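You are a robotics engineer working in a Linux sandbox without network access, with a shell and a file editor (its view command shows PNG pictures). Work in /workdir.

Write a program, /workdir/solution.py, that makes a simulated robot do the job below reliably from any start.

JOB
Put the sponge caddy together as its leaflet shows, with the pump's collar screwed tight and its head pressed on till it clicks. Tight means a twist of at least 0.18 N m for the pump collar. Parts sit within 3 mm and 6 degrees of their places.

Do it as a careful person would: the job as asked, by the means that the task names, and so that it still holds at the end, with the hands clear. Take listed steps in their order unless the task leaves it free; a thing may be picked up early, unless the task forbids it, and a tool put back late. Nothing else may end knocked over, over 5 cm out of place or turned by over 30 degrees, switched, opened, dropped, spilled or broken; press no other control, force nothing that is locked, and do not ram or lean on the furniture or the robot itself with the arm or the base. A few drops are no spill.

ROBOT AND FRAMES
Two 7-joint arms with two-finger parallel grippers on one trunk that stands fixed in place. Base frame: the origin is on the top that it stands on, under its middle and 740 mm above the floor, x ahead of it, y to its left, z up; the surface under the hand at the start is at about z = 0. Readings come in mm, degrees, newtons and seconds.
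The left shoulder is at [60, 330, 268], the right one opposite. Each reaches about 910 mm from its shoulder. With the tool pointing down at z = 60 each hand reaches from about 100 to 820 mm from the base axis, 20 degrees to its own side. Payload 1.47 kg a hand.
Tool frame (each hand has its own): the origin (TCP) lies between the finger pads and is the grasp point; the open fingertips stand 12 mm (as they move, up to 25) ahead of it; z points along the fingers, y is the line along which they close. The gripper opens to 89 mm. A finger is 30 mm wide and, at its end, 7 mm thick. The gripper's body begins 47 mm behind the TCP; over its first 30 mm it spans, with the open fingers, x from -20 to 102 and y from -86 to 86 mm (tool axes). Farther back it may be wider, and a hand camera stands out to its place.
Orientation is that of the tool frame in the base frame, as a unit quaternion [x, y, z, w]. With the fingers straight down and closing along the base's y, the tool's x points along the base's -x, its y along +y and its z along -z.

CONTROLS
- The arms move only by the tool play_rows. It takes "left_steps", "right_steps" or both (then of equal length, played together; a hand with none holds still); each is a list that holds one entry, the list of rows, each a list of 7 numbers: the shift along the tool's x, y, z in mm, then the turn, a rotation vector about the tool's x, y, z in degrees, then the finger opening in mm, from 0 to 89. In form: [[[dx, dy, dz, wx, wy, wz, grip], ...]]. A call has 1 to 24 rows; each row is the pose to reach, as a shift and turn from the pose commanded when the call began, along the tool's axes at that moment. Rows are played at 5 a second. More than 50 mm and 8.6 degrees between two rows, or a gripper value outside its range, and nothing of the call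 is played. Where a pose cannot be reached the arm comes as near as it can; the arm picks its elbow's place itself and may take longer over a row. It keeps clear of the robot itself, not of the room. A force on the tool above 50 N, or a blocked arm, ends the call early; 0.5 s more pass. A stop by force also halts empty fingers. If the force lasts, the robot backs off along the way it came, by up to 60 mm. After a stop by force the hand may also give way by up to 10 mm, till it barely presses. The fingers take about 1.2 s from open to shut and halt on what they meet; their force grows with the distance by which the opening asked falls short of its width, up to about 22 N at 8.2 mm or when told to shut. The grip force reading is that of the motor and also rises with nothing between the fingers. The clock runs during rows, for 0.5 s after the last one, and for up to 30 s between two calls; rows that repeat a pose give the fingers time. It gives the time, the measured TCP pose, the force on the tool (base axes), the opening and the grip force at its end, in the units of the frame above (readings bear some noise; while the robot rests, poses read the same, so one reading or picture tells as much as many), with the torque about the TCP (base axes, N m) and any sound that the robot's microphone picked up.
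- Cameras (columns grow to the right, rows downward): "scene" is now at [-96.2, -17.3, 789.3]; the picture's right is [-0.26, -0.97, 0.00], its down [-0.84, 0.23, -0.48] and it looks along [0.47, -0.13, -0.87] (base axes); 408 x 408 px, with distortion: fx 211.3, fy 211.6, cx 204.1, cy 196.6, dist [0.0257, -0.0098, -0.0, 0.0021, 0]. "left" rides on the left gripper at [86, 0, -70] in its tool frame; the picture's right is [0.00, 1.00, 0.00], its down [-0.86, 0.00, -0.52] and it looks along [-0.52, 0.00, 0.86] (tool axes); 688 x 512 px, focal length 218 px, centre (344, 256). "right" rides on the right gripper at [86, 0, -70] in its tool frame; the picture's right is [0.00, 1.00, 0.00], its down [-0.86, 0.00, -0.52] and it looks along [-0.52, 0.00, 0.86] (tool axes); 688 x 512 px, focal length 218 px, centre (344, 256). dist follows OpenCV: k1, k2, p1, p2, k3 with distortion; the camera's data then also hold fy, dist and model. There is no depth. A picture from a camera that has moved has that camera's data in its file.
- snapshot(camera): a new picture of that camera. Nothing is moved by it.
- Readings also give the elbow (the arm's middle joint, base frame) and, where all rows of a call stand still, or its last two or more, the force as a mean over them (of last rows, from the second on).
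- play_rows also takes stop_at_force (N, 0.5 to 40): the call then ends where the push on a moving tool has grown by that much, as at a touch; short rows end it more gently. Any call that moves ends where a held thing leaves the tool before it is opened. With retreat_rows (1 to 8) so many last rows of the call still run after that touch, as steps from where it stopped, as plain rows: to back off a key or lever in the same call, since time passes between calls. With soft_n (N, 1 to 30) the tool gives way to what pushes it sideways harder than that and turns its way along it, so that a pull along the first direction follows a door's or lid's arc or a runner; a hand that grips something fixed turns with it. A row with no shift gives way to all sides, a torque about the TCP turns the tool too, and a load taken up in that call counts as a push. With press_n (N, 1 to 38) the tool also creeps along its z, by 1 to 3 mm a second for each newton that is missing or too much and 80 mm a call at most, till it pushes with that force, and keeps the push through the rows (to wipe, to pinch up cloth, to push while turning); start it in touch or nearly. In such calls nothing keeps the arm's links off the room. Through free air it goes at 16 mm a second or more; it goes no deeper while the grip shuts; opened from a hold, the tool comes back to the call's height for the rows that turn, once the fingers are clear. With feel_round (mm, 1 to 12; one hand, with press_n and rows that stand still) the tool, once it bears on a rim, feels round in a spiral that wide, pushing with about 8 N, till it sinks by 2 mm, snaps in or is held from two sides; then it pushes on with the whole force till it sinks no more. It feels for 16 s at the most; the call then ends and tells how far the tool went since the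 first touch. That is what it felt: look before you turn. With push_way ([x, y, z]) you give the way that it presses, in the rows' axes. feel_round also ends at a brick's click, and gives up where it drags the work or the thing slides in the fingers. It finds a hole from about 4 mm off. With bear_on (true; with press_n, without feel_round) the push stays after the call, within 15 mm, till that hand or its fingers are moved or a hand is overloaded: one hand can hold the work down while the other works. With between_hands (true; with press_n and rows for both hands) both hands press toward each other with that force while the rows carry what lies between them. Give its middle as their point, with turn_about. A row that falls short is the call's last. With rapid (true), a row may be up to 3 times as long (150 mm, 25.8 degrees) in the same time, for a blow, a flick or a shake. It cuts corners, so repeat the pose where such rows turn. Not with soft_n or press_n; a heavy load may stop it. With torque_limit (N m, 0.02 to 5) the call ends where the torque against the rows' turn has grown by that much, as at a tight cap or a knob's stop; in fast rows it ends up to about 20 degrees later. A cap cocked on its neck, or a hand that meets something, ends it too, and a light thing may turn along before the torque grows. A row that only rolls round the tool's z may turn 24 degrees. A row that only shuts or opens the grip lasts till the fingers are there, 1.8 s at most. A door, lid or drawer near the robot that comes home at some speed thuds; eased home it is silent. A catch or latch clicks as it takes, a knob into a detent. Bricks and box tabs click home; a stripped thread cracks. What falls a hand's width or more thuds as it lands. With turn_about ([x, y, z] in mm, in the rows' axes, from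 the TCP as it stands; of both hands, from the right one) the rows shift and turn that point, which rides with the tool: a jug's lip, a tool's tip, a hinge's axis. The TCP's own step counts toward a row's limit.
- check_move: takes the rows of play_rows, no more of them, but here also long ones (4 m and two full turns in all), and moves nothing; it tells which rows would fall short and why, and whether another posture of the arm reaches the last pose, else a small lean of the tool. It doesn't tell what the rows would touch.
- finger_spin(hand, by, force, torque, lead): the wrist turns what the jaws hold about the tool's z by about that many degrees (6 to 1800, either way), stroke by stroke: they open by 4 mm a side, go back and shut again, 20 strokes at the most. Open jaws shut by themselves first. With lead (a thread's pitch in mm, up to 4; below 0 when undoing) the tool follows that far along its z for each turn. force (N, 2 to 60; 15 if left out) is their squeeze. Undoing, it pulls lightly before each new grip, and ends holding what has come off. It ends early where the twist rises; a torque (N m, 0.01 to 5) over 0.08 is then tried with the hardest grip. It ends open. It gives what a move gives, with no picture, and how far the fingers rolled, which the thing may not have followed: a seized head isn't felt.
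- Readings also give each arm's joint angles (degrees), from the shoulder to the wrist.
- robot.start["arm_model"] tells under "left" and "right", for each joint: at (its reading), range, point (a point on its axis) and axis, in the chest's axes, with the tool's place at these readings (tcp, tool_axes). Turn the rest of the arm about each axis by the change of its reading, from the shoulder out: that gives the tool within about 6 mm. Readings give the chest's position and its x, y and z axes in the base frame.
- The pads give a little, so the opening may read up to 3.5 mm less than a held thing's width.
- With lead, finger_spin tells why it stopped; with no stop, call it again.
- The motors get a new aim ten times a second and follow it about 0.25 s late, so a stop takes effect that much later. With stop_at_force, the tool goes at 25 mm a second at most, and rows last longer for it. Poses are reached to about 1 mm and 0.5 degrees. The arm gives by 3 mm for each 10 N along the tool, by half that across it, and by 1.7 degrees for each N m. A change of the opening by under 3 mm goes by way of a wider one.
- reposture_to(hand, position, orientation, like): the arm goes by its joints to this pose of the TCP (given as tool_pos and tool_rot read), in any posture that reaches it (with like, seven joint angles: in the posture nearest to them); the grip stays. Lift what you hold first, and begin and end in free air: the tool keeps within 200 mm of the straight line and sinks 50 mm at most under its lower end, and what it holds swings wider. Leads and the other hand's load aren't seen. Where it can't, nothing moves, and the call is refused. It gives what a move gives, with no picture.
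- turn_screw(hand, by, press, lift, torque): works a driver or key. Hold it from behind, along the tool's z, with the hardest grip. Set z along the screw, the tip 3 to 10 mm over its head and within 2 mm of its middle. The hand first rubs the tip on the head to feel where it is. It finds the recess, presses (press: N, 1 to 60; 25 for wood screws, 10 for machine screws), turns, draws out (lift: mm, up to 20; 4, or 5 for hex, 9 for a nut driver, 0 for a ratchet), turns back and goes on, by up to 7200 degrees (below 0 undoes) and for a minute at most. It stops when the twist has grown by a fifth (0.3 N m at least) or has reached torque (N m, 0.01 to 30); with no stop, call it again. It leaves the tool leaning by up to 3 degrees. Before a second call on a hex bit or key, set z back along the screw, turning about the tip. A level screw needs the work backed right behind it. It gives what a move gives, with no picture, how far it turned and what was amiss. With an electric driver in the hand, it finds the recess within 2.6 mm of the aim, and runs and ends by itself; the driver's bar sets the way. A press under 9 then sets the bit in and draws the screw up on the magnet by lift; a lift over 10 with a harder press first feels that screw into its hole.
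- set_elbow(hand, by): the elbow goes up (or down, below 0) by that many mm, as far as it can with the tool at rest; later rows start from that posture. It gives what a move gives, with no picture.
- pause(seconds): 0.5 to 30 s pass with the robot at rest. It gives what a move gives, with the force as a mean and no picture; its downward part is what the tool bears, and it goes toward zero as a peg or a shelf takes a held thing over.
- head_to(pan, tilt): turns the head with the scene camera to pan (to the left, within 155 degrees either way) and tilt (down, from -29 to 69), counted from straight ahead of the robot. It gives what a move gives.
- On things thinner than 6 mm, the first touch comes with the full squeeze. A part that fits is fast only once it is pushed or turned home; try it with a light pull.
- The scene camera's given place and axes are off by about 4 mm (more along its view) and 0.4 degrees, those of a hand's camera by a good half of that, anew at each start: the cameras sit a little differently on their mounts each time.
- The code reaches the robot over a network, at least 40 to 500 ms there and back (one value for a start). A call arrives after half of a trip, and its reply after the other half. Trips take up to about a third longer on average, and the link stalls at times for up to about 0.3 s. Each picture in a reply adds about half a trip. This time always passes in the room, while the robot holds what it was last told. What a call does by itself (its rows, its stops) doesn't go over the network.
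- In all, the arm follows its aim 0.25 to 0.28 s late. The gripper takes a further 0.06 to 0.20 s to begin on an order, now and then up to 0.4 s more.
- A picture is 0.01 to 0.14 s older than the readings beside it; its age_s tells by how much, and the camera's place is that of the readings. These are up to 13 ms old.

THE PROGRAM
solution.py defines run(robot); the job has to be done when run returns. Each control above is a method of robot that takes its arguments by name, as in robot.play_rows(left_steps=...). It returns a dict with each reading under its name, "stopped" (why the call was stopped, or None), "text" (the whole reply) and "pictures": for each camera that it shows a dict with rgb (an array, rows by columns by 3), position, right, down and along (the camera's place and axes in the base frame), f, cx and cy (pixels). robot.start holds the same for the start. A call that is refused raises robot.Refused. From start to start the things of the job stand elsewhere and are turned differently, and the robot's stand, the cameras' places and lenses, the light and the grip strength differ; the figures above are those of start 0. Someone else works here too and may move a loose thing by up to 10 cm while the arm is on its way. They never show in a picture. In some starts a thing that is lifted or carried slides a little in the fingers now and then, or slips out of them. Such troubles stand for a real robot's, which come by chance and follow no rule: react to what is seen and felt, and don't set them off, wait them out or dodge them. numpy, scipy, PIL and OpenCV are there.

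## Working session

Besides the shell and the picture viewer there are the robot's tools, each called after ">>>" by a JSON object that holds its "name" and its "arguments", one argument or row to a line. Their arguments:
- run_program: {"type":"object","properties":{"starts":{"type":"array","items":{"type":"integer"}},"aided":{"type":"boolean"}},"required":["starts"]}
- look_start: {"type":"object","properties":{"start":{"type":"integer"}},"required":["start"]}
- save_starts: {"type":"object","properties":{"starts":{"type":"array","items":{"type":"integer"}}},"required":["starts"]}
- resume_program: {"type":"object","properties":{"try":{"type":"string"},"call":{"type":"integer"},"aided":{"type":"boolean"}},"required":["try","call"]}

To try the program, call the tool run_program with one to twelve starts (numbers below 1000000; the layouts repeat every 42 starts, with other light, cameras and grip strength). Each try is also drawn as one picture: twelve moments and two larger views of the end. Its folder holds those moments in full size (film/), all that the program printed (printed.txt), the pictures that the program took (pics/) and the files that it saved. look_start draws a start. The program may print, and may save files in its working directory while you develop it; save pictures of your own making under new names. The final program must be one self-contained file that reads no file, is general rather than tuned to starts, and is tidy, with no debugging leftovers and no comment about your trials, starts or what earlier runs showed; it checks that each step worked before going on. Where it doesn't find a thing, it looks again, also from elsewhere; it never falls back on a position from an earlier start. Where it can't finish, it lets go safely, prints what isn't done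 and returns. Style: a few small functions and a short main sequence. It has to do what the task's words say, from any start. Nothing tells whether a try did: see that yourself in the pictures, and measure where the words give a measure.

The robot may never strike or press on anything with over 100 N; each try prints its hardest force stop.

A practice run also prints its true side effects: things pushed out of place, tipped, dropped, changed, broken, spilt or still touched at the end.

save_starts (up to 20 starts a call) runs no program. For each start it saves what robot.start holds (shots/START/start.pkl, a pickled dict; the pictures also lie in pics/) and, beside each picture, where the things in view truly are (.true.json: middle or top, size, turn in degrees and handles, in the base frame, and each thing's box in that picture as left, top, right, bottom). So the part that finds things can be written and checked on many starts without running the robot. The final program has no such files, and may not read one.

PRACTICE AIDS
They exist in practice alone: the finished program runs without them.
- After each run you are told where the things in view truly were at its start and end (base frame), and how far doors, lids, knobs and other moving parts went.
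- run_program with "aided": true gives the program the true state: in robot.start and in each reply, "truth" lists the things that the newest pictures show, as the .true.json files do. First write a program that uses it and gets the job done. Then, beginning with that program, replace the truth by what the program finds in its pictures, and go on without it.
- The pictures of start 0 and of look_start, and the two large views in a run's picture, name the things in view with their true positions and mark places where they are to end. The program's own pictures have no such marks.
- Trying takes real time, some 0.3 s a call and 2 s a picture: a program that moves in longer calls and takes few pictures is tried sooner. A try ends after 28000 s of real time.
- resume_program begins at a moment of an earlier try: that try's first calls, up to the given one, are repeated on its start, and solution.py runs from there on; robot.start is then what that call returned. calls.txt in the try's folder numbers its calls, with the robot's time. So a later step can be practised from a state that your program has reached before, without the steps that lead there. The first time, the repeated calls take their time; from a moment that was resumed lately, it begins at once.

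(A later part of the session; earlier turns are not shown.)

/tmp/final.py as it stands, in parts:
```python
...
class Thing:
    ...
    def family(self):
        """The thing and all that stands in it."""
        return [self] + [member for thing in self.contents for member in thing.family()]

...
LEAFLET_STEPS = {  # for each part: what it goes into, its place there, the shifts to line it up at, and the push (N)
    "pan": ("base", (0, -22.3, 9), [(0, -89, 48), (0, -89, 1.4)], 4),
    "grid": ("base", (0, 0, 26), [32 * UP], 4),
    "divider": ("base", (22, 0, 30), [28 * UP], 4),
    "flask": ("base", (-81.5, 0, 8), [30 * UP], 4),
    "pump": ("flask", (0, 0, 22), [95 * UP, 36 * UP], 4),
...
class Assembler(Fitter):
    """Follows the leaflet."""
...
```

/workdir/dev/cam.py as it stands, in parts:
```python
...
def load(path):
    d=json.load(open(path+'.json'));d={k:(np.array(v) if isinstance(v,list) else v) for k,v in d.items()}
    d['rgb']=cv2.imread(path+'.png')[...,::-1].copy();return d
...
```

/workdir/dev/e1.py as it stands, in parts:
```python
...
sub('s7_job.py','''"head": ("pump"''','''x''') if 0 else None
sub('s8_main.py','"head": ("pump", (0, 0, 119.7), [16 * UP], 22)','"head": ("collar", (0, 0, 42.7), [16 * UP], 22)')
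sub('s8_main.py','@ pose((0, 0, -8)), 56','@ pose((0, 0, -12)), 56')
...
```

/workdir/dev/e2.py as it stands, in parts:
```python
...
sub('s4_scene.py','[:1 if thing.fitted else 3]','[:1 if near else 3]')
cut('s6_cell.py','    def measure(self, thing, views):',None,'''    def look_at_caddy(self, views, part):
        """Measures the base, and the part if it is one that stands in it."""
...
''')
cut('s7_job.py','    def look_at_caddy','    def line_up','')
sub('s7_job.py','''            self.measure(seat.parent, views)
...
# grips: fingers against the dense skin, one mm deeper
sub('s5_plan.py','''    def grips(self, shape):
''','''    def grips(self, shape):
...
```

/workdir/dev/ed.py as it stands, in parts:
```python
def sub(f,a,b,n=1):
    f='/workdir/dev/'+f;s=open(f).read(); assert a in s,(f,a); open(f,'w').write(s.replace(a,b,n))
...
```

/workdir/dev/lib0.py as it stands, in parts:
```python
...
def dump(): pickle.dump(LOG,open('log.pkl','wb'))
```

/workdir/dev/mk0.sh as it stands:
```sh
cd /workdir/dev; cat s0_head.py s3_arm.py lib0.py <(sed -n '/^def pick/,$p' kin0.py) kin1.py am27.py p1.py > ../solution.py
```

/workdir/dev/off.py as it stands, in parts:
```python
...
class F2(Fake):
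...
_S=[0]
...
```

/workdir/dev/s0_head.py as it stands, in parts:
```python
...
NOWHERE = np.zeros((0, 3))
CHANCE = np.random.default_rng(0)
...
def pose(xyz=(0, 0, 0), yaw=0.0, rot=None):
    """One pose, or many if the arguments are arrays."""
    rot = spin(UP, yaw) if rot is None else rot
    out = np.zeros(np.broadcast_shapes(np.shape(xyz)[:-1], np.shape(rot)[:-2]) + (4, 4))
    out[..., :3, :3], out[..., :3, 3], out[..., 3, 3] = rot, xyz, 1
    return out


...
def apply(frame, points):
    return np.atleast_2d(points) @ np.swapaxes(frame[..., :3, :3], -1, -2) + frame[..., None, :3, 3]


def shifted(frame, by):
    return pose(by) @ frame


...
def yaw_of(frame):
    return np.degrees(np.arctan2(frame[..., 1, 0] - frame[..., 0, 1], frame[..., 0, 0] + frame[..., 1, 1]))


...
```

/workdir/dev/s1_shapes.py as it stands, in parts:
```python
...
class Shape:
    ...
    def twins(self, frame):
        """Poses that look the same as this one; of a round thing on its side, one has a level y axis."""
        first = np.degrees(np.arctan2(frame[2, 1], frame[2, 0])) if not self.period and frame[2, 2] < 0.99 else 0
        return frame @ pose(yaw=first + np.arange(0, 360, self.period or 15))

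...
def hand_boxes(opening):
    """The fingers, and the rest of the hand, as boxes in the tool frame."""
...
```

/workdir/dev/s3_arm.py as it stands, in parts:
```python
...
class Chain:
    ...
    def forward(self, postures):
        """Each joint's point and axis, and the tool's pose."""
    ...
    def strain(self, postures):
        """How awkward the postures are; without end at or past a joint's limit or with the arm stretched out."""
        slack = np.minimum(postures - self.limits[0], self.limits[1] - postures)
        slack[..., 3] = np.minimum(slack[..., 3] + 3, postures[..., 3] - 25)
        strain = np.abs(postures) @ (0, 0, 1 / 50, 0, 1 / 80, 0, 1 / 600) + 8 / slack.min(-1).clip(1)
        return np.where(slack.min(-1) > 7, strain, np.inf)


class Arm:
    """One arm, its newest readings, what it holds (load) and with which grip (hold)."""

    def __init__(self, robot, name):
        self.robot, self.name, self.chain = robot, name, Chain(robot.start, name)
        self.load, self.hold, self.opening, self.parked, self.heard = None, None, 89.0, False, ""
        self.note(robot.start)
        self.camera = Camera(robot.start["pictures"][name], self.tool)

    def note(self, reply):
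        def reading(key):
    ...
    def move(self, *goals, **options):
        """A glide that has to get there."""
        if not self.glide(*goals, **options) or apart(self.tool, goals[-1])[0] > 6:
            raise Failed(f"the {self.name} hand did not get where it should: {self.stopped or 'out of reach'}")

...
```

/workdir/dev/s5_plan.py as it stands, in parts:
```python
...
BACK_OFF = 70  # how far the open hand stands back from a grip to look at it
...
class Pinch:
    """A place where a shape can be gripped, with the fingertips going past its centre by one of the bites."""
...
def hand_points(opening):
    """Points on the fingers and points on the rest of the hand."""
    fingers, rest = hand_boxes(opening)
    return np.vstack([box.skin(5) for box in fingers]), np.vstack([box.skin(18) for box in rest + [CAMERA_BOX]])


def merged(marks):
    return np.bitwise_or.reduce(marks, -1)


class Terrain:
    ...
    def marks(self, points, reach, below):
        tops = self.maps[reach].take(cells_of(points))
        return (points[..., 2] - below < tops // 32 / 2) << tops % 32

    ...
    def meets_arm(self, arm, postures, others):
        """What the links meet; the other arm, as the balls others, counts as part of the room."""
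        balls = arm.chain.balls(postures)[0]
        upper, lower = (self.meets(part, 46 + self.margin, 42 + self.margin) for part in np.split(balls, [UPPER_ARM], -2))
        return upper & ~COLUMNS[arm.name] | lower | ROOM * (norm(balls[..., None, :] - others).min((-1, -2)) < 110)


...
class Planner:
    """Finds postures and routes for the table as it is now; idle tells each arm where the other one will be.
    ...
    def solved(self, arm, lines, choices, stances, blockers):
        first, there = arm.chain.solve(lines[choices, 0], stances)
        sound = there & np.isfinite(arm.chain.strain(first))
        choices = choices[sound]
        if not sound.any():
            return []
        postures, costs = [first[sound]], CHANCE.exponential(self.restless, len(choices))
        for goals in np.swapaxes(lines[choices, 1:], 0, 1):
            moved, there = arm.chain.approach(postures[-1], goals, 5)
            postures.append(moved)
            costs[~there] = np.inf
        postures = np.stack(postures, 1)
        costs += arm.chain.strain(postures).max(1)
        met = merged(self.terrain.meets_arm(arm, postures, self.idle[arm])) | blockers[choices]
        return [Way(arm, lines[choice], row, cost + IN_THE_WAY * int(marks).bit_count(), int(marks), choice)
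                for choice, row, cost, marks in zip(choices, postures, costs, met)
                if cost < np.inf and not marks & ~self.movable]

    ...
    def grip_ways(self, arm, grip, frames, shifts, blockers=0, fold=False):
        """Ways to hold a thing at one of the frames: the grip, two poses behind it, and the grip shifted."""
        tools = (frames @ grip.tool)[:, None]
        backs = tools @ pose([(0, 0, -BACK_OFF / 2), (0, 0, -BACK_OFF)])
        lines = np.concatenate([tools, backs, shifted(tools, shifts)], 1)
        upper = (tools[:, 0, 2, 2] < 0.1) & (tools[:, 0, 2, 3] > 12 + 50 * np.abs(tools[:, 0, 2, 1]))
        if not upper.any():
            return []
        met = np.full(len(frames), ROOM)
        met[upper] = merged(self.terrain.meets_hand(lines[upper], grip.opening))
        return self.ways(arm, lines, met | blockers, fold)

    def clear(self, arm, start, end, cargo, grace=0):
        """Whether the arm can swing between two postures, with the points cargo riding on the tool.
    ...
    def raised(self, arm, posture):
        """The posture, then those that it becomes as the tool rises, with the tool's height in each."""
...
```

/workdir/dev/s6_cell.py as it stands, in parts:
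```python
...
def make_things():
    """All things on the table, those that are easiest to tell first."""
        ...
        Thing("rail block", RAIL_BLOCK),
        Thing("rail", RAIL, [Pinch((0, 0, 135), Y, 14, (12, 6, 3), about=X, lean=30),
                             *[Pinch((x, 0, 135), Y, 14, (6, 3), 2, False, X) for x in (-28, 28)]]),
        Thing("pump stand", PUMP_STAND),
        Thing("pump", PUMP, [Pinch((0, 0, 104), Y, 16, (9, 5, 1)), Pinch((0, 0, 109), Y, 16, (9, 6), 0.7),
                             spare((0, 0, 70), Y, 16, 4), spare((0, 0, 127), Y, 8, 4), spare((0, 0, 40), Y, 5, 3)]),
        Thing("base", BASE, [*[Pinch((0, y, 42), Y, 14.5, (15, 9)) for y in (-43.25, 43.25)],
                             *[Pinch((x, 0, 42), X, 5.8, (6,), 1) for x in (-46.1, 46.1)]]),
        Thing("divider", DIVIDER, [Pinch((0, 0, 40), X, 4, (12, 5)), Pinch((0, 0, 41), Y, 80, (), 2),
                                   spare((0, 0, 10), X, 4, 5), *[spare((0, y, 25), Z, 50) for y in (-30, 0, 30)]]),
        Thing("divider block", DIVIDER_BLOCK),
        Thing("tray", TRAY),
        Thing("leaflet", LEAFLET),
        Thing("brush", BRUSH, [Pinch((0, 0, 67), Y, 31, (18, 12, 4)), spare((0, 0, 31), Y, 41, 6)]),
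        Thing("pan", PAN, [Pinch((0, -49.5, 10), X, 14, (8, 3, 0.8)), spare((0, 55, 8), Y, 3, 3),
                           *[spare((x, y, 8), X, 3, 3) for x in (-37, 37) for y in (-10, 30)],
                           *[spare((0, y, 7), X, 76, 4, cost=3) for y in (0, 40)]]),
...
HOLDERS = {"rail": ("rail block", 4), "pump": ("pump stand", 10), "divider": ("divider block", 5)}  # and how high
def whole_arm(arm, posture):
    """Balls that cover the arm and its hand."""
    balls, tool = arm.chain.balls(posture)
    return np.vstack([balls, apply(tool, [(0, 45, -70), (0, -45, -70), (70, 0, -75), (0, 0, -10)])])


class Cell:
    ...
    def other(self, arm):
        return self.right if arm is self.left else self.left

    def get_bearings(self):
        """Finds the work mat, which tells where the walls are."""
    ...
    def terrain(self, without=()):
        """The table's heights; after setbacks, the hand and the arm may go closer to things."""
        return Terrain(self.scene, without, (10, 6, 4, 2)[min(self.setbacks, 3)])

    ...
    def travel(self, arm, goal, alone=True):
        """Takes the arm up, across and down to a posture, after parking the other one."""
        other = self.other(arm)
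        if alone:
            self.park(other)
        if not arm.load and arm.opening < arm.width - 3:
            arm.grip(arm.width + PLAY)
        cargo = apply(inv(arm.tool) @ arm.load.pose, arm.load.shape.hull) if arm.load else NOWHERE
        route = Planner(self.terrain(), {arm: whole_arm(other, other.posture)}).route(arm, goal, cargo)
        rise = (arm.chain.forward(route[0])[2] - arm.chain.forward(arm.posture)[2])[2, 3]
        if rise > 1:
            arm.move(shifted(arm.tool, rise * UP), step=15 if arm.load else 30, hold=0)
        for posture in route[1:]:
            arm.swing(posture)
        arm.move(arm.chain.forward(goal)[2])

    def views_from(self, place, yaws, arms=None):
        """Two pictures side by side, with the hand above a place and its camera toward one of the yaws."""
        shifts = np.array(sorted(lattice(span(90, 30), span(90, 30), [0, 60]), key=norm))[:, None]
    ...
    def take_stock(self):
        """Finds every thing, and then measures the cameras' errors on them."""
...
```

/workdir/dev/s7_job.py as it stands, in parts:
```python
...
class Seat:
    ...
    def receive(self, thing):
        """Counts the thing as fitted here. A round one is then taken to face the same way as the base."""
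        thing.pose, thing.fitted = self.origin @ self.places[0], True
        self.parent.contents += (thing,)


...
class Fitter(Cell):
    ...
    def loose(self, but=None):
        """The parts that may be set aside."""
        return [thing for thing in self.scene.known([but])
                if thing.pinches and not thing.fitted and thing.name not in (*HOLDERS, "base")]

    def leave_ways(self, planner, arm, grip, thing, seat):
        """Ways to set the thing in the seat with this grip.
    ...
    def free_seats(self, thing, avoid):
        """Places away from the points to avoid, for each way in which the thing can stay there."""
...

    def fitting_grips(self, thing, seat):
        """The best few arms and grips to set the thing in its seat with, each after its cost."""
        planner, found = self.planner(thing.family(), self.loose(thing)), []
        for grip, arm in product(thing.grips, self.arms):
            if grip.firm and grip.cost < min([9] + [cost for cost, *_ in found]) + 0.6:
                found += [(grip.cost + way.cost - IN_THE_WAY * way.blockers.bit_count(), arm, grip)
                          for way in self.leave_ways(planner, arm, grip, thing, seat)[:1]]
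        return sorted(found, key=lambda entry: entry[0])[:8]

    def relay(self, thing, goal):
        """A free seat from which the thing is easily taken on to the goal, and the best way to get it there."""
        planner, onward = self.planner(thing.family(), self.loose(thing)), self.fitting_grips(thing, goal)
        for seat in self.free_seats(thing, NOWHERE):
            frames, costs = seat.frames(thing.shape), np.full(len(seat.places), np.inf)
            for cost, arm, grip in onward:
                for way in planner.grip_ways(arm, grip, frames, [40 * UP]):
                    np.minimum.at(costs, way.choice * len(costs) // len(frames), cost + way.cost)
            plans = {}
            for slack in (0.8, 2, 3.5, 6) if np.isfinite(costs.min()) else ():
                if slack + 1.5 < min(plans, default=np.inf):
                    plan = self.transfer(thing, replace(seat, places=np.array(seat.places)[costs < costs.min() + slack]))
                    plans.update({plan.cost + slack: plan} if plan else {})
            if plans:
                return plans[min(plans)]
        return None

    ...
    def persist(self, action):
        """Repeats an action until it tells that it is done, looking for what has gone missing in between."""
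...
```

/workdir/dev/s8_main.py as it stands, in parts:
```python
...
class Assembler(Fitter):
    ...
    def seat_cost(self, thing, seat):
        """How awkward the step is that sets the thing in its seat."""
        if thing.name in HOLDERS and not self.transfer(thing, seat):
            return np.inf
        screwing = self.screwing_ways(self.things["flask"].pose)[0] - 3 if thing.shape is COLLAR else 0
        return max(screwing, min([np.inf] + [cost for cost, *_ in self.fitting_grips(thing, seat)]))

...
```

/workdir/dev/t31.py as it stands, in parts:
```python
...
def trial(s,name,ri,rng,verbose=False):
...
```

```bash
cd /workdir/dev; cat off.py; python t32.py 2>&1 | cut -c1-220 | head -70
```

```text
"""whole job on the kinematic stand-in with perfect sight"""
import os
os.environ['OMP_NUM_THREADS']=os.environ['OPENBLAS_NUM_THREADS']='1'
import dv
from fake import *
import io,contextlib,traceback
class F2(Fake):
    want=30
    def play_rows(s,**kw):
        r=super().play_rows(**kw)
        for h in s.w:
            if s.w[h]==0: s.w[h]=s.held.setdefault(h,s.want)
            elif h+'_steps' in kw: s.held.pop(h,None)
        r=s.reply()
        if 'torque_limit' in kw: 
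            for h in s.w: r[h+'_wrist_torque']=np.array([0,0,0.4])
        r['heard']='snap'
        return r
    def pause(s,**k): return s.reply()
Scene.track=lambda *a,**k: True
Arm.picture=lambda s: None
import dv as _dv
_S=[0]
find_mat_=lambda v: room(_S[0])
Cell.get_bearings.__globals__['find_mat']=find_mat_
Assembler.screw=staticmethod(lambda arm: True)
_take=Fitter.take
def take(self,thing,way,grip): self.left.robot.want=grip.width;return _take(self,thing,way,grip)
Fitter.take=take
def layout(s):
    TP=true_poses(s);M=room(s)
    TP.setdefault('pan',M@pose((-170,-230,0),30))
    for p,(h,z) in HOLDERS.items(): TP.setdefault(h,shifted(TP[p],-z*UP))
    c=[(t['centre'],t['yaw']) for cam in('scene','left','right') for t in json.load(open(f'/workdir/shots/{s}/pics/000_{cam}.true.json'))['things'] if t['name']=='leaflet' and apply(inv(M),t['centre'])[0,1]<300]
    c=pose((*c[0][0][:2],0),c[0][1]) if c else M@pose((292,0,0),-90)
    TP['leaflet']=c@pose((0,-92,0))@LEAFLET.rests[1];TP['tray']=M@pose((-85,395,0))
    return TP
def stock(self):
    for n,f in layout(self.left.robot.s).items(): self.things[n].pose=f
Cell.take_stock=stock
def one(s,verbose=False):
    _S[0]=s;f=F2(s);f.s=s;f.held={};buf=io.StringIO();t=time.time();res='ok'
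    try:
        with contextlib.redirect_stdout(buf): run(f)
    except Failed as e: res='FAILED '+str(e)
    except Exception: res='CRASH '+' | '.join(l.strip() for l in traceback.format_exc().split('\n') if l.startswith('  File') or 'Error' in l)[-260:]
    L=buf.getvalue().split('\n');open(f'/tmp/off_{s}.txt','w').write(buf.getvalue())
    if verbose: print('\n'.join(l for l in L if l.strip() and not l.startswith(('    settle','gripped','insert'))))
    step='';ev=['SITES%d'%sum(l.startswith('site') for l in L)]+['MOVED']*any(l.startswith('plan base') for l in L)
    for l in L:
        if l.startswith('====='): step=l.split()[-1]
        elif l.startswith('plan') and ' table ' in l and 'base' not in l: ev.append(f'{step}>{l.split()[1]}')
        elif 'LIMIT' in l: ev.append(step+':LIMIT')
        elif 'trying again' in l: ev.append(step+':'+l[:-14][-28:])
        elif 'not done' in l.lower(): res=l
    costs=[float(l.split('cost ')[1].split()[0]) for l in L if l.startswith('plan')]
    print(s,res,step if res!='ok' else '',f'{time.time()-t:.0f}s',f.n,'maxcost',max(costs,default=0),' '.join(ev[:12]),flush=True)
if __name__=='__main__':
    v='-v' in sys.argv
    for s in [int(a) for a in sys.argv[1:] if a!='-v']: one(s,v)
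pan 194 grips 0.6 s
  rest 0 32 (tilt,cost,tip z,width) [(0, np.float64(2.0), np.float64(4.6), 3), (0, np.float64(0.0), np.float64(2.2), 14), (0, np.float64(3.0), np.float64(7.4), 76)]
  rest 1 69 (tilt,cost,tip z,width) [(5, np.float64(6.0), np.float64(3.5), 14), (5, np.float64(9.0), np.float64(6.7), 76)]
     direct [(120, 55, 120, np.float64(4.3)), (135, 40, 135, np.float64(5.1)), (135, 40, 135, np.float64(5.7))]
     -> 3 1 [(65, 65, 60, np.float64(7.3), np.float64(3.1), np.float64(65.9), 76)]
     -> 5 1 [(60, 55, 60, np.float64(4.3), np.float64(1.7), np.float64(74.3), 14)]
grid 228 grips 0.6 s
  rest 0 25 (tilt,cost,tip z,width) [(0, np.float64(0.0), np.float64(6.9), 10), (0, np.float64(0.5), np.float64(7.6), 22), (0, np.float64(2.6), np.float64(5.8), 70)]
  rest 1 19 (tilt,cost,tip z,width) [(39, np.float64(5.0), np.float64(14.7), 4), (39, np.float64(3.6), np.float64(0.8), 10)]
     direct [(90, 39, 90, np.float64(3.6))]
     -> 3 4 [(57, 57, 55, np.float64(3.5), np.float64(27.1), np.float64(15.1), 4), (57, 57, 55, np.float64(6.5), np.float64(27.1), np.float64(15.1), 4)]
     -> 4 19 [(39, 39, 35, np.float64(3.6), np.float64(0.8), np.float64(26.9), 10), (39, 39, 35, np.float64(5.0), np.float64(14.7), np.float64(16.8), 4)]
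  rest 2 96 (tilt,cost,tip z,width) [(52, np.float64(2.0), np.float64(31.0), 4), (7, np.float64(6.5), np.float64(1.0), 70)]
     direct []
     -> 3 34 [(50, 37, 50, np.float64(5.5), np.float64(13.6), np.float64(20.1), 70), (50, 37, 50, np.float64(5.5), np.float64(32.2), np.float64(44.7), 70)]
     -> 4 4 [(64, 64, 55, np.float64(3.5), np.float64(25.4), np.float64(9.4), 4), (64, 64, 55, np.float64(6.5), np.float64(25.4), np.float64(9.4), 4)]
divider 123 grips 0.3 s
  rest 0 23 (tilt,cost,tip z,width) [(0, np.float64(0.0), np.float64(27.6), 4), (30, np.float64(3.3), np.float64(29.0), 80)]
  rest 1 56 (tilt,cost,tip z,width) [(0, np.float64(2.3), np.float64(3.5), 50), (0, np.float64(5.3), np.float64(4.7), 80)]
     direct [(45, 45, 45, np.float64(3.8)), (60, 30, 60, np.float64(4.3)), (60, 30, 60, np.float64(4.3))]
     -> 0 2 [(60, 30, 60, np.float64(4.3), np.float64(4.2), np.float64(16.8), 80), (60, 60, 30, np.float64(3.3), np.float64(3.0), np.float64(29.0), 80)]
flask 40 grips 0.2 s
  rest 0 13 (tilt,cost,tip z,width) [(0, np.float64(2.0), np.float64(99.9), 27), (0, np.float64(0.0), np.float64(62.4), 52)]
  rest 1 26 (tilt,cost,tip z,width) [(0, np.float64(3.0), np.float64(16.3), 52)]
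     direct [(45, 45, 45, np.float64(1.5)), (60, 30, 60, np.float64(2.0)), (60, 30, 60, np.float64(2.0))]
     -> 0 5 [(45, 45, 45, np.float64(1.5), np.float64(8.5), np.float64(54.6), 52), (60, 30, 60, np.float64(2.0), np.float64(10.1), np.float64(54.2), 52)]
pump 125 grips 0.2 s
  rest 0 50 (tilt,cost,tip z,width) [(30, np.float64(3.3), np.float64(24.1), 5), (0, np.float64(2.0), np.float64(122.8), 8), (0, np.float64(0.0), np.float64(95.3), 16)]
  rest 1 73 (tilt,cost,tip z,width) [(6, np.float64(5.0), np.float64(2.3), 5), (6, np.float64(5.0), np.float64(11.0), 8), (6, np.float64(3.3), np.float64(3.6), 16)]
     direct [(45, 39, 45, np.float64(2.7)), (45, 39, 45, np.float64(2.7)), (45, 39, 45, np.float64(2.8))]
     -> 0 20 [(45, 39, 45, np.float64(2.7), np.float64(4.3), np.float64(92.9), 16), (45, 39, 45, np.float64(2.7), np.float64(4.3), np.float64(92.9), 16)]
collar 339 grips 0.4 s
  rest 0 12 (tilt,cost,tip z,width) [(0, np.float64(0.0), np.float64(3.3), 34)]
  rest 1 298 (tilt,cost,tip z,width) [(0, np.float64(2.0), np.float64(9.9), 19), (0, np.float64(3.0), np.float64(10.8), 34)]
     direct [(45, 45, 45, np.float64(1.5)), (45, 45, 45, np.float64(1.8)), (45, 45, 45, np.float64(2.1))]
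     -> 0 2 [(60, 60, 30, np.float64(1.6), np.float64(4.2), np.float64(1.9), 34), (60, 60, 30, np.float64(2.2), np.float64(7.2), np.float64(7.1), 34)]
     -> 3 20 [(30, 30, 30, np.float64(2.0), np.float64(4.2), np.float64(4.1), 34), (30, 30, 30, np.float64(2.0), np.float64(4.2), np.float64(4.1), 34)]
  rest 2 19 (tilt,cost,tip z,width) [(0, np.float64(6.0), np.float64(2.3), 34)]
     direct [(120, 60, 120, np.float64(4.3)), (135, 45, 135, np.float64(4.8)), (135, 45, 135, np.float64(5.7))]
     -> 1 3 [(60, 30, 60, np.float64(5.6), np.float64(0.9), np.float64(4.2), 34), (60, 30, 60, np.float64(6.2), np.float64(6.1), np.float64(7.2), 34)]
head 422 grips 0.4 s
  rest 0 78 (tilt,cost,tip z,width) [(0, np.float64(3.0), np.float64(14.8), 7), (0, np.float64(0.0), np.float64(2.8), 26.4), (0, np.float64(2.0), np.float64(17.5), 53)]
  rest 1 22 (tilt,cost,tip z,width) [(9, np.float64(4.5), np.float64(1.7), 21), (6, np.float64(4.5), np.float64(4.7), 53)]
     direct []
     -> 0 3 [(51, 51, 30, np.float64(3.3), np.float64(2.8), np.float64(3.4), 53), (60, 21, 60, np.float64(4.0), np.float64(0.8), np.float64(4.2), 53)]
     -> 4 1 [(66, 66, 28, np.float64(2.8), np.float64(2.2), np.float64(3.8), 53)]
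     -> 5 8 [(36, 36, 26, np.float64(3.8), np.float64(3.2), np.float64(1.9), 53), (36, 36, 26, np.float64(3.8), np.float64(3.2), np.float64(1.9), 53)]
     -> 7 1 [(66, 66, 35, np.float64(2.8), np.float64(2.2), np.float64(4.1), 53)]
  rest 2 22 (tilt,cost,tip z,width) [(9, np.float64(4.5), np.float64(1.7), 21), (6, np.float64(4.5), np.float64(4.7), 53)]
     direct []
     -> 0 3 [(51, 51, 30, np.float64(3.3), np.float64(2.8), np.float64(3.4), 53), (60, 21, 60, np.float64(4.0), np.float64(0.8), np.float64(4.2), 53)]
     -> 4 1 [(66, 66, 28, np.float64(2.8), np.float64(2.2), np.float64(3.8), 53)]
     -> 5 1 [(66, 66, 35, np.float64(2.8), np.float64(2.2), np.float64(4.1), 53)]
     -> 7 8 [(36, 36, 26, np.float64(3.8), np.float64(3.2), np.float64(1.9), 53), (36, 36, 26, np.float64(3.8), np.float64(3.2), np.float64(1.9), 53)]
  rest 3 59 (tilt,cost,tip z,width) [(0, np.float64(9.0), np.float64(1.3), 7), (0, np.float64(6.3), np.float64(2.0), 26.4), (0, np.float64(8.0), np.float64(4.0), 53)]
     direct [(120, 60, 120, np.float64(4.3)), (120, 60, 120, np.float64(4.3)), (135, 45, 135, np.float64(4.8))]
pot 105 grips 0.4 s
  rest 0 30 (tilt,cost,tip z,width) [(0, np.float64(0.0), np.float64(31.4), 52)]
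  rest 1 60 (tilt,cost,tip z,width) [(0, np.float64(3.0), np.float64(19.3), 52)]
     direct [(45, 45, 45, np.float64(1.5)), (45, 45, 45, np.float64(2.1)), (60, 30, 60, np.float64(2.0))]
     -> 0 10 [(45, 45, 45, np.float64(1.5), np.float64(10.6), np.float64(22.7), 52), (45, 45, 45, np.float64(2.1), np.float64(14.2), np.float64(26.3), 52)]
  rest 2 27 (tilt,cost,tip z,width) [(0, np.float64(6.0), np.float64(3.2), 52)]
     direct [(120, 60, 120, np.float64(4.3)), (135, 45, 135, np.float64(4.8)), (150, 30, 150, np.float64(5.3))]
     -> 1 7 [(60, 30, 60, np.float64(5.3), np.float64(3.3), np.float64(1.1), 52), (60, 30, 60, np.float64(5.6), np.float64(0.9), np.float64(12.1), 52)]
brush 75 grips 0.2 s
  rest 0 32 (tilt,cost,tip z,width) [(0, np.float64(0.0), np.float64(50.1), 31), (0, np.float64(2.0), np.float64(26.7), 41)]
  rest 1 37 (tilt,cost,tip z,width) [(4, np.float64(3.6), np.float64(6.2), 31), (4, np.float64(5.0), np.float64(15.3), 41)]
     direct [(49, 49, 45, np.float64(2.7)), (60, 34, 60, np.float64(2.6)), (60, 34, 60, np.float64(2.6))]
     -> 0 7 [(49, 49, 45, np.float64(2.7), np.float64(4.9), np.float64(54.4), 31), (60, 34, 60, np.float64(2.6), np.float64(0.7), np.float64(48.6), 31)]
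rail 159 grips 0.2 s
```

```bash
cd /workdir/dev; (timeout 560 python t31.py 1 > /tmp/t31_1.txt 2>&1 &) ; timeout 560 python t31.py 2 > /tmp/t31_2.txt 2>&1; sleep 5; cut -c1-230 /tmp/t31_1.txt /tmp/t31_2.txt
```

```text
1 pan 0 L18 ok 7s [ 234. -303.] gap 13 pan:3.8
1 pan 1 L19 ok 249s [ 348. -248.] gap 6 panT:10.0 !seat from where it lay panT:7.0 !seat from where it lay panT:6.9 !seat from where it lay panT:20.2 potT:0.7 panT:16.8
1 grid 0 L21 ok 2s [ 323. -325.] gap 30 grid:0.9
1 grid 1 L22 ok 8s [ 333. -314.] gap 10 gridT:5.8 grid:2.6
1 grid 2 L23 ok 89s [ 367. -407.] gap 72 gridT:7.7 !seat from where it lay gridT:3.2 grid:2.2
1 divider 1 L7 FAILED the divider could not be taken to its seat from where it lay 35s [ 422. -298.] gap 18 dividerT:3.2 !seat from where it lay dividerT:2.7 !seat from where it lay dividerT:3.1 !seat from where it lay dividerT:2.
1 flask 0 L12 ok 1s [430.  50.] gap 2 flask:0.7
1 flask 1 L16 ok 5s [ 273. -107.] gap 26 flaskT:3.1 flask:0.5
1 pump 1 L18 ok 3s [407. 132.] gap 14 pump:11.3
1 collar 0 L19 ok 9s [431. -22.] gap 16 !get hold of the collar collar:2.4
1 collar 1 L21 ok 75s [ 250. -100.] gap 17 collar:5.6
2 pan 0 L19 ok 3s [ 298. -285.] gap 19 pan:1.7
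2 pan 1 L21 ok 27s [ 233. -362.] gap 31 panT:7.7 pan:2.2
2 grid 0 L22 ok 2s [ 359. -386.] gap 18 grid:1.5
2 grid 1 L23 ok 20s [ 320. -463.] gap 34 gridT:7.9 brushT:0.6 gridT:4.8 grid:2.1
2 grid 2 L7 FAILED there is no free route for the right arm 67s [ 395. -390.] gap 43 gridT:9.5 !oute for the right arm !oute for the right arm !oute for the right arm !oute for the right arm !oute for the right arm !oute for the r
2 divider 1 L12 ok 12s [ 364. -332.] gap 18 dividerT:3.4 !seat from where it lay divider:8.3 brushT:0.7 divider:5.7
2 flask 0 L16 ok 2s [232. -68.] gap 8 flask:0.6
2 flask 1 L18 ok 2s [327.  90.] gap 17 flask:3.4
2 pump 1 L19 ok 7s [479.  46.] gap 2 pumpT:6.1 !seat from where it lay pump:4.4
2 collar 0 L21 ok 2s [ 246. -300.] gap 54 collar:0.6
2 collar 1 L22 ok 90s [276. -76.] gap 35 collar:4.3
2 collar 2 L23 FAILED no hand can get hold of the collar 152s [460. -64.] gap 2 !get hold of the collar !get hold of the collar !get hold of the collar !get hold of the collar !get hold of the collar !get hold of the collar !get h
2 head 0 L7 ok 2s [ 400. -284.] gap 22 head:2.8
2 head 1 L12 ok 35s [ 259. -146.] gap 34 headT:9.3 brushT:0.6 headT:6.6 head:1.4
2 head 2 L16 ok 15s [221.  -7.] gap 96 headT:7.9 head:0.7
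```

```bash
cd /workdir/runs; ls; grep -H 'left the tool' */trace.txt | cut -c1-260; grep -H 'slipped' */printed.txt | cut -c1-200; ls 032_start107 | head -20; head -5 032_start107/calls.txt
```

```text
004_start0
005_start0
006_start27
007_start27
008_start27
009_start27
010_start27
011_start27
012_start27
013_start27
014_start27
015_start27
016_start27
017_start27
018_start0
018_start13
018_start2
018_start27
018_start37
018_start5
019_start2
020_start2
021_start2
022_start4
023_start4
024_start21
024_start9
025_start21
025_start9
026_start21
026_start9
027_start9
028_start9
029_start100
029_start101
029_start102
029_start103
030_start102
031_start101
031_start103
031_start104
031_start105
031_start106
031_start107
032_start101
032_start104
032_start106
032_start107
033_start101
034_start107
035_start107
022_start4/printed.txt:the pan slipped out of the fingers; trying again
023_start4/printed.txt:the pan slipped out of the fingers; trying again
025_start21/printed.txt:the pan slipped out of the fingers; trying again
025_start9/printed.txt:the base slipped out of the fingers; trying again
026_start21/printed.txt:the pan slipped out of the fingers; trying again
026_start9/printed.txt:the base slipped out of the fingers; trying again
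029_start100/printed.txt:the grid slipped out of the fingers; trying again
029_start100/printed.txt:the grid slipped out of the fingers; trying again
032_start101/printed.txt:the pan slipped out of the fingers; trying again
032_start107/printed.txt:the divider slipped out of the fingers; trying again
calls.txt
e000.pkl
e001.pkl
e002.pkl
e003.pkl
e004.pkl
e005.pkl
e006.pkl
e007.pkl
e008.pkl
e009.pkl
e010.pkl
e011.pkl
e012.pkl
e013.pkl
e014.pkl
e015.pkl
e016.pkl
e017.pkl
e018.pkl
1 0.2 s snapshot
2 0.8 s snapshot
3 7.3 s reposture_to
4 8.8 s play_rows
5 13.4 s reposture_to
```

```bash
cd /workdir/dev; timeout 300 python t31.py 1 divider1 -v 2>&1 | cut -c1-250 | head -40
```

```text
1 set aside divider
plan divider table right grip 2.3 cost 3.2 (0, [5, 6, 0, 151, 0, 23, 131], 0) (0, [37, 24, 0, 122, 0, 33, 7], 0)
the divider could not be taken to its seat from where it lay; trying again
set aside divider
plan divider table right grip 2.3 cost 3.2 (0, [37, 20, 0, 129, 0, 31, 7], 0) (0, [63, 10, 0, 145, 0, 25, -27], 0)
the divider could not be taken to its seat from where it lay; trying again
set aside divider
plan divider table right grip 2.3 cost 2.8 (0, [45, 16, 0, 136, 0, 28, 15], 0) (0, [38, 24, 0, 123, 0, 33, 38], 0)
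the divider could not be taken to its seat from where it lay; trying again
set aside divider
plan divider table right grip 2.3 cost 3.2 (0, [36, 23, 0, 124, 0, 33, 6], 0) (0, [63, 10, 0, 145, 0, 25, -27], 0)
the divider could not be taken to its seat from where it lay; trying again
set aside divider
plan divider table right grip 2.3 cost 3.5 (0, [66, 12, 0, 142, 0, 26, 6], 0) (0, [71, 13, 0, 140, 0, 27, -109], 0)
the divider could not be taken to its seat from where it lay; trying again
set aside divider
plan divider table right grip 2.3 cost 3.1 (0, [37, 20, 0, 129, 0, 31, 7], 0) (0, [36, 29, 0, 114, 0, 37, -24], 0)
the divider could not be taken to its seat from where it lay; trying again
set aside divider
plan divider table right grip 2.3 cost 3.0 (0, [65, 14, 0, 139, 0, 27, -25], 0) (0, [37, 24, 0, 122, 0, 33, -23], 0)
the divider could not be taken to its seat from where it lay; trying again
set aside divider
plan divider table right grip 2.3 cost 3.0 (0, [40, 21, 0, 128, 0, 31, -110], 0) (0, [39, 26, 0, 120, 0, 35, 69], 0)
divider 1 L7 FAILED the divider could not be taken to its seat from where it lay 38s [ 422. -298.] gap 18 dividerT:3.2 !seat from where it lay dividerT:3.2 !seat from where it lay dividerT:2.8 !seat from where it lay dividerT:3.2 !seat from where it 
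```

```bash
cd /workdir/dev; cat > t33.py <<'EOF'
"""why no plan: list leave ways per grip for seat/holder"""
from t31 import *
def setup(s,name):
    off._S[0]=s;f=F2(s);f.s=s;f.held={}
    cell=Assembler(f)
    with contextlib.redirect_stdout(io.StringIO()):
        cell.get_bearings();cell.take_stock()
        if not os.path.exists(f'/tmp/site{s}.pkl'):
            cell.persist(cell.prepare);cell.persist(partial(cell.advance,cell.things['pan'],cell.seat('pan')))
            pickle.dump({n:t_.pose for n,t_ in cell.things.items()},open(f'/tmp/site{s}.pkl','wb'));return setup(s,name)
    for n,p in pickle.load(open(f'/tmp/site{s}.pkl','rb')).items(): cell.things[n].pose=p
    for n in LEAFLET_STEPS:
        if n==name: break
        cell.seat(n).receive(cell.things[n])
    return cell
if __name__=='__main__':
  for s in map(int,sys.argv[1].split(',')):
    cell=setup(s,'divider');th=cell.things['divider']
    print('L',s,'base',cell.things['base'].pose[:2,3].round(),yaw_of(cell.things['base'].pose).round(),'block',cell.things['divider block'].pose[:2,3].round(),yaw_of(cell.things['divider block'].pose).round())
    planner=cell.planner([th],cell.loose(th))
    for seat in (cell.seat('divider'),next(cell.free_seats(th,NOWHERE))):
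        for g in th.grips:
            if g.width==80 and g.tool[2,2]<0.1:
                w=[round(w.cost,1) for arm in cell.arms for w in cell.leave_ways(planner,arm,g,th,seat)[:1]]
                if w or '-v' in sys.argv: print('  ',seat.parent.name,round(np.degrees(np.arccos(-g.tool[2,2].clip(-1,1)))),'camera up' if g.tool[2,0]>0 else 'camera down',g.tool[:3,3].round(1),w)
EOF
python t33.py 7 -v; python t33.py 12,16,18,19,21,22,23
```

```text
L 7 base [ 330. -135.] 120.0 block [ 518. -413.] -88.0
   base 30 camera down [-19.9   0.   46.8] [np.float64(0.5), np.float64(0.7)]
   base 30 camera up [19.9  0.  46.8] [np.float64(0.5), np.float64(0.9)]
   base 45 camera down [-20.7   0.   41.3] []
   base 45 camera up [20.7  0.  41.3] []
   base 60 camera down [-20.    0.   35.7] []
   base 60 camera up [20.   0.  35.7] []
   base 75 camera down [-17.9   0.   30.5] []
   base 75 camera up [17.9  0.  30.5] []
   base 90 camera down [-14.6   0.   41. ] []
   base 90 camera up [14.6  0.  41. ] []
   divider block 30 camera down [-19.9   0.   46.8] []
   divider block 30 camera up [19.9  0.  46.8] []
   divider block 45 camera down [-20.7   0.   41.3] []
   divider block 45 camera up [20.7  0.  41.3] []
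   divider block 60 camera down [-20.    0.   35.7] []
   divider block 60 camera up [20.   0.  35.7] []
   divider block 75 camera down [-17.9   0.   30.5] []
   divider block 75 camera up [17.9  0.  30.5] []
   divider block 90 camera down [-14.6   0.   41. ] []
   divider block 90 camera up [14.6  0.  41. ] []
L 12 base [ 400. -158.] -97.0 block [ 507. -376.] -70.0
   base 30 camera down [-19.9   0.   46.8] [np.float64(0.9), np.float64(0.5)]
   base 30 camera up [19.9  0.  46.8] [np.float64(0.9), np.float64(0.9)]
L 16 base [ 406. -182.] -102.0 block [ 521. -447.] -120.0
   base 30 camera down [-19.9   0.   46.8] [np.float64(0.9), np.float64(0.5)]
   base 30 camera up [19.9  0.  46.8] [np.float64(0.9), np.float64(0.9)]
   divider block 30 camera up [19.9  0.  46.8] [np.float64(0.8)]
L 18 base [ 352. -124.] -103.0 block [ 466. -365.] -88.0
   base 30 camera down [-19.9   0.   46.8] [np.float64(0.6), np.float64(0.4)]
   base 30 camera up [19.9  0.  46.8] [np.float64(0.8), np.float64(1.0)]
L 19 base [ 300. -139.] -177.0 block [ 471. -392.] -84.0
   base 30 camera up [19.9  0.  46.8] [np.float64(0.8), np.float64(1.1)]
L 21 base [ 351. -134.] -96.0 block [ 513. -382.] -78.0
   base 30 camera down [-19.9   0.   46.8] [np.float64(1.0), np.float64(0.5)]
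   base 30 camera up [19.9  0.  46.8] [np.float64(1.0), np.float64(0.9)]
L 22 base [ 415. -204.] -92.0 block [ 523. -397.] -94.0
   base 30 camera down [-19.9   0.   46.8] [np.float64(0.9)]
   base 30 camera up [19.9  0.  46.8] [np.float64(1.1)]
L 23 base [ 401. -159.] -82.0 block [ 521. -387.] -84.0
   base 30 camera down [-19.9   0.   46.8] [np.float64(1.0), np.float64(0.6)]
   base 30 camera up [19.9  0.  46.8] [np.float64(0.9), np.float64(0.9)]
```

```bash
cd /workdir/dev; cat ed.py; python - <<'EOF'
from ed import *
sub('s5_plan.py','''def merged(marks):''','''def over_table(grip, frames):
    """Whether the hand, with this grip on a thing at each of the frames, comes from above and clears the table."""
    tools, corners = frames @ grip.tool, np.vstack([box.corners() for box in sum(hand_boxes(grip.opening), [])])
    return ((tools[:, 2, 2] < 0.1) & (tools[:, 2, 3] > 12 + 50 * np.abs(tools[:, 2, 1]))
            & (apply(tools, corners)[..., 2].min(1) > 0.4))


def merged(marks):''')
sub('s5_plan.py','''        tools = (frames @ grip.tool)[:, None]
        backs = tools @ pose([(0, 0, -BACK_OFF / 2), (0, 0, -BACK_OFF)])
        lines = np.concatenate([tools, backs, shifted(tools, shifts)], 1)
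        upper = (tools[:, 0, 2, 2] < 0.1) & (tools[:, 0, 2, 3] > 12 + 50 * np.abs(tools[:, 0, 2, 1]))
        if not upper.any():
            return []
''','''        tools, upper = (frames @ grip.tool)[:, None], over_table(grip, frames)
        if not upper.any():
            return []
        backs = tools @ pose([(0, 0, -BACK_OFF / 2), (0, 0, -BACK_OFF)])
        lines = np.concatenate([tools, backs, shifted(tools, shifts)], 1)
''')
sub('s7_job.py','''    def fitting_grips(self, thing, seat):
        """The best few arms and grips to set the thing in its seat with, each after its cost."""
        planner, found = self.planner(thing.family(), self.loose(thing)), []
        for grip, arm in product(thing.grips, self.arms):''','''    def fitting_grips(self, thing, seat, grips):
        """The best few arms and grips to set the thing in its seat with, each after its cost."""
        planner, found = self.planner(thing.family(), self.loose(thing)), []
        for grip, arm in product(grips, self.arms):''')
sub('s7_job.py','''        planner, onward = self.planner(thing.family(), self.loose(thing)), self.fitting_grips(thing, goal)
        for seat in self.free_seats(thing, NOWHERE):
            frames, costs = seat.frames(thing.shape), np.full(len(seat.places), np.inf)
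            for cost, arm, grip in onward:
''','''        planner = self.planner(thing.family(), self.loose(thing))
        for seat in self.free_seats(thing, NOWHERE):
            frames, costs = seat.frames(thing.shape), np.full(len(seat.places), np.inf)
            grips = [grip for grip in thing.grips if over_table(grip, thing.shape.twins(frames[0])).any()]
            for cost, arm, grip in self.fitting_grips(thing, goal, grips):
''')
sub('s8_main.py','self.fitting_grips(thing, seat)]','self.fitting_grips(thing, seat, thing.grips)]')
sub('s6_cell.py','Pinch((0, 0, 41), Y, 80, (), 2),','*[Pinch((0, 0, z), Y, 80, (), 2) for z in (42, 47)],')
EOF
python t33.py 7,12,19; timeout 200 python t31.py 1,2,3,4 divider1 | cut -c1-220 &  timeout 300 python t31.py 2 grid2 -v 2>&1 | cut -c1-250 | head -20; wait
```

```text
def sub(f,a,b,n=1):
    f='/workdir/dev/'+f;s=open(f).read(); assert a in s,(f,a); open(f,'w').write(s.replace(a,b,n))
def cut(f,a,b,new):
    """replace from the start of a up to the start of b (or the end)"""
    f='/workdir/dev/'+f;s=open(f).read();i=s.index(a);j=s.index(b,i) if b else len(s);open(f,'w').write(s[:i]+new+s[j:])
L 7 base [ 330. -135.] 120.0 block [ 518. -413.] -88.0
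   base 30 camera down [-19.9   0.   47.8] [np.float64(0.5), np.float64(0.7)]
   base 30 camera up [19.9  0.  47.8] [np.float64(0.5), np.float64(0.9)]
   base 30 camera down [-19.9   0.   52.8] [np.float64(0.5), np.float64(0.7)]
   base 30 camera up [19.9  0.  52.8] [np.float64(0.5), np.float64(0.9)]
   base 45 camera down [-20.7   0.   47.3] [np.float64(3.0), np.float64(0.7)]
   base 45 camera up [20.7  0.  47.3] [np.float64(0.4), np.float64(1.1)]
L 12 base [ 400. -158.] -97.0 block [ 507. -376.] -70.0
   base 30 camera down [-19.9   0.   47.8] [np.float64(0.9), np.float64(0.5)]
   base 30 camera up [19.9  0.  47.8] [np.float64(0.9), np.float64(0.9)]
   base 30 camera down [-19.9   0.   52.8] [np.float64(0.9), np.float64(0.5)]
   base 30 camera up [19.9  0.  52.8] [np.float64(0.9), np.float64(0.9)]
   base 45 camera down [-20.7   0.   47.3] [np.float64(1.2)]
   base 45 camera up [20.7  0.  47.3] [np.float64(1.4), np.float64(1.0)]
L 19 base [ 300. -139.] -177.0 block [ 471. -392.] -84.0
   base 30 camera up [19.9  0.  47.8] [np.float64(0.8), np.float64(1.1)]
   base 30 camera up [19.9  0.  52.8] [np.float64(0.8), np.float64(1.1)]
   base 45 camera up [20.7  0.  47.3] [np.float64(0.9), np.float64(1.4)]
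2 plan grid table right grip 6.5 cost 9.5 (7, [-15, -6, 0, 158, 14, 27, 93], 0) (80, [152, 90, -70, 101, 11, 78, 108], 0)
there is no free route for the right arm; trying again
there is no free route for the right arm; trying again
there is no free route for the right arm; trying again
there is no free route for the right arm; trying again
there is no free route for the right arm; trying again
there is no free route for the right arm; trying again
there is no free route for the right arm; trying again
grid 2 L7 FAILED there is no free route for the right arm 58s [ 395. -390.] gap 43 gridT:9.5 !oute for the right arm !oute for the right arm !oute for the right arm !oute for the right arm !oute for the right arm !oute for the right arm !oute for the
1 divider 1 L7 ok 9s [ 422. -298.] gap 18 dividerT:3.3 divider:8.6 flaskT:0.5 divider:6.7
2 divider 1 L12 ok 10s [ 364. -332.] gap 18 dividerT:3.5 divider:7.1
3 divider 1 L16 ok 5s [ 461. -386.] gap 6 dividerT:3.8 divider:6.7
4 divider 1 L18 FAILED there is no free route for the left arm 57s [ 509. -442.] gap 22 dividerT:7.9 divider:6.7 !route for the left arm divider:6.8 !route for the left arm divider:6.7 !route for the left arm divider:7.0
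```

```bash
cd /workdir/dev; cat > t34.py <<'EOF'
"""route failure debug: t34.py seed partN"""
import t31
from t31 import *
_route=Planner.route
def rt(self,arm,goal,cargo):
    try: return _route(self,arm,goal,cargo)
    except Failed:
        P=lambda *a: print(*a,file=sys.stderr)
        ups,downs=self.raised(arm,arm.posture),self.raised(arm,goal)
        P('ROUTE',arm.name,arm.posture.round(),goal.round(),'ups',len(ups),round(ups[-1][0]),'downs',len(downs),round(downs[-1][0]))
        for nm,q in(('up',ups[-1][1]),('down',downs[-1][1])):
            T=arm.chain.forward(q)[2]
            pts=apply(T,np.vstack([*hand_points(round(arm.width)),cargo]))
            P(nm,q.round(),T[:3,3].round(),T[:3,2].round(2),'links',self.terrain.meets_arm(arm,q,self.idle[arm]),'crowd',np.count_nonzero(self.terrain.marks(pts,10,8)),'strain',arm.chain.strain(q))
            n=sum(self.clear(arm,q,q+30*CHANCE.normal(size=7),cargo,10) for _ in range(100));P('  free of 100',n)
        pickle.dump((self.terrain.maps,self.terrain.axes,self.terrain.margin,self.idle[arm],arm.name,arm.posture,arm.width,goal,cargo,off._S[0]),open(f'/tmp/route_{sys.argv[1]}{sys.argv[2]}.pkl','wb'))
        os._exit(0)
Planner.route=rt
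cases=[(n,i) for n in LEAFLET_STEPS for i in range(len(make_things()[n].shape.rests)) if not(i==0 and n in HOLDERS)]
seed=int(sys.argv[1])
for k,(n,i) in enumerate(cases):
    if f'{n}{i}'==sys.argv[2]: trial([16,18,19,21,22,23,7,12][(seed+k)%8],n,i,np.random.default_rng(seed*100+k),True)
EOF
python t34.py 2 grid2 & python t34.py 4 divider1; wait
```

```text
ROUTE left [-50. -21.   0.  84.  -0. 117.   0.] [155.  82. -73.  96.  22.  83. 107.] ups 1 538 downs 6 132
up [-50. -21.   0.  84.  -0. 117.   0.] [246. 552. 538.] [ 0. -0. -1.] links 0 crowd 0 strain 0.135632160965842
  free of 100 80
down [158.  77. -79.  97.  18.  87. 102.] [ 112. -125.  132.] [ 0.75  0.43 -0.5 ] links 0 crowd 0 strain 2.4266378451633988
  free of 100 9
ROUTE right [-14.  -6.  -0. 158.  14.  27.  93.] [154.  88. -72. 103.   9.  78. 106.] ups 28 460 downs 11 240
up [-17. -23.  -1. 102.   6. 100. 104.] [ 387. -404.  460.] [ 0.06  0.1  -0.99] links 0 crowd 0 strain 0.37790649293752177
  free of 100 37
down [158.  80. -86. 106.   0.  81.  95.] [209.  90. 240.] [ 0.85 -0.49 -0.17] links 0 crowd 0 strain 2.3465055861561597
  free of 100 3
```

```bash
cd /workdir/dev; python - <<'EOF'
from ed import *
sub('s3_arm.py','''        return np.where(slack.min(-1) > 7, strain, np.inf)''','''        strain += 4 * ((np.abs(postures[..., 0]) > 115) & (postures[..., 1] > 45))  # reaching round behind the mast
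        return np.where(slack.min(-1) > 7, strain, np.inf)''')
sub('s3_arm.py','''    """One arm, its newest readings, what it holds (load) and with which grip (hold)."""
''','''    """One arm, its newest readings, what it holds (load), with which grip (hold), and postures it could not get to."""
''')
sub('s3_arm.py','''self.load, self.hold, self.opening, self.parked, self.heard = None, None, 89.0, False, ""''','''self.load, self.hold, self.opening, self.parked, self.heard, self.dead_ends = None, None, 89.0, False, "", []''')
sub('s5_plan.py','''        costs += arm.chain.strain(postures).max(1)
''','''        costs += arm.chain.strain(postures).max(1)
        for posture in arm.dead_ends:
            costs += 3 * (np.abs(postures - posture).max(-1).min(-1) < 20)
''')
sub('s6_cell.py','''        route = Planner(self.terrain(), {arm: whole_arm(other, other.posture)}).route(arm, goal, cargo)
''','''        arm.dead_ends.append(goal)
        route = Planner(self.terrain(), {arm: whole_arm(other, other.posture)}).route(arm, goal, cargo)
''')
sub('s6_cell.py','''        arm.move(arm.chain.forward(goal)[2])

''','''        arm.move(arm.chain.forward(goal)[2])
        arm.dead_ends.pop()

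''')
EOF
grep -n "def travel" -A22 s6_cell.py
```

```text
96:    def travel(self, arm, goal, alone=True):
97-        """Takes the arm up, across and down to a posture, after parking the other one."""
98-        other = self.other(arm)
99-        if alone:
100-            self.park(other)
101-        if not arm.load and arm.opening < arm.width - 3:
102-            arm.grip(arm.width + PLAY)
103-        cargo = apply(inv(arm.tool) @ arm.load.pose, arm.load.shape.hull) if arm.load else NOWHERE
104-        arm.dead_ends.append(goal)
105-        route = Planner(self.terrain(), {arm: whole_arm(other, other.posture)}).route(arm, goal, cargo)
106-        rise = (arm.chain.forward(route[0])[2] - arm.chain.forward(arm.posture)[2])[2, 3]
107-        if rise > 1:
108-            arm.move(shifted(arm.tool, rise * UP), step=15 if arm.load else 30, hold=0)
109-        for posture in route[1:]:
110-            arm.swing(posture)
111-        arm.move(arm.chain.forward(goal)[2])
112-        arm.dead_ends.pop()
113-
114-    def views_from(self, place, yaws, arms=None):
115-        """Two pictures side by side, with the hand above a place and its camera toward one of the yaws."""
116-        shifts = np.array(sorted(lattice(span(90, 30), span(90, 30), [0, 60]), key=norm))[:, None]
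117-        lines = pose(place + shifts, rot=downward(yaws)).reshape(-1, 1, 4, 4) @ pose([(0, -40, 0), (0, 40, 0)])
118-        planner = self.planner()
```

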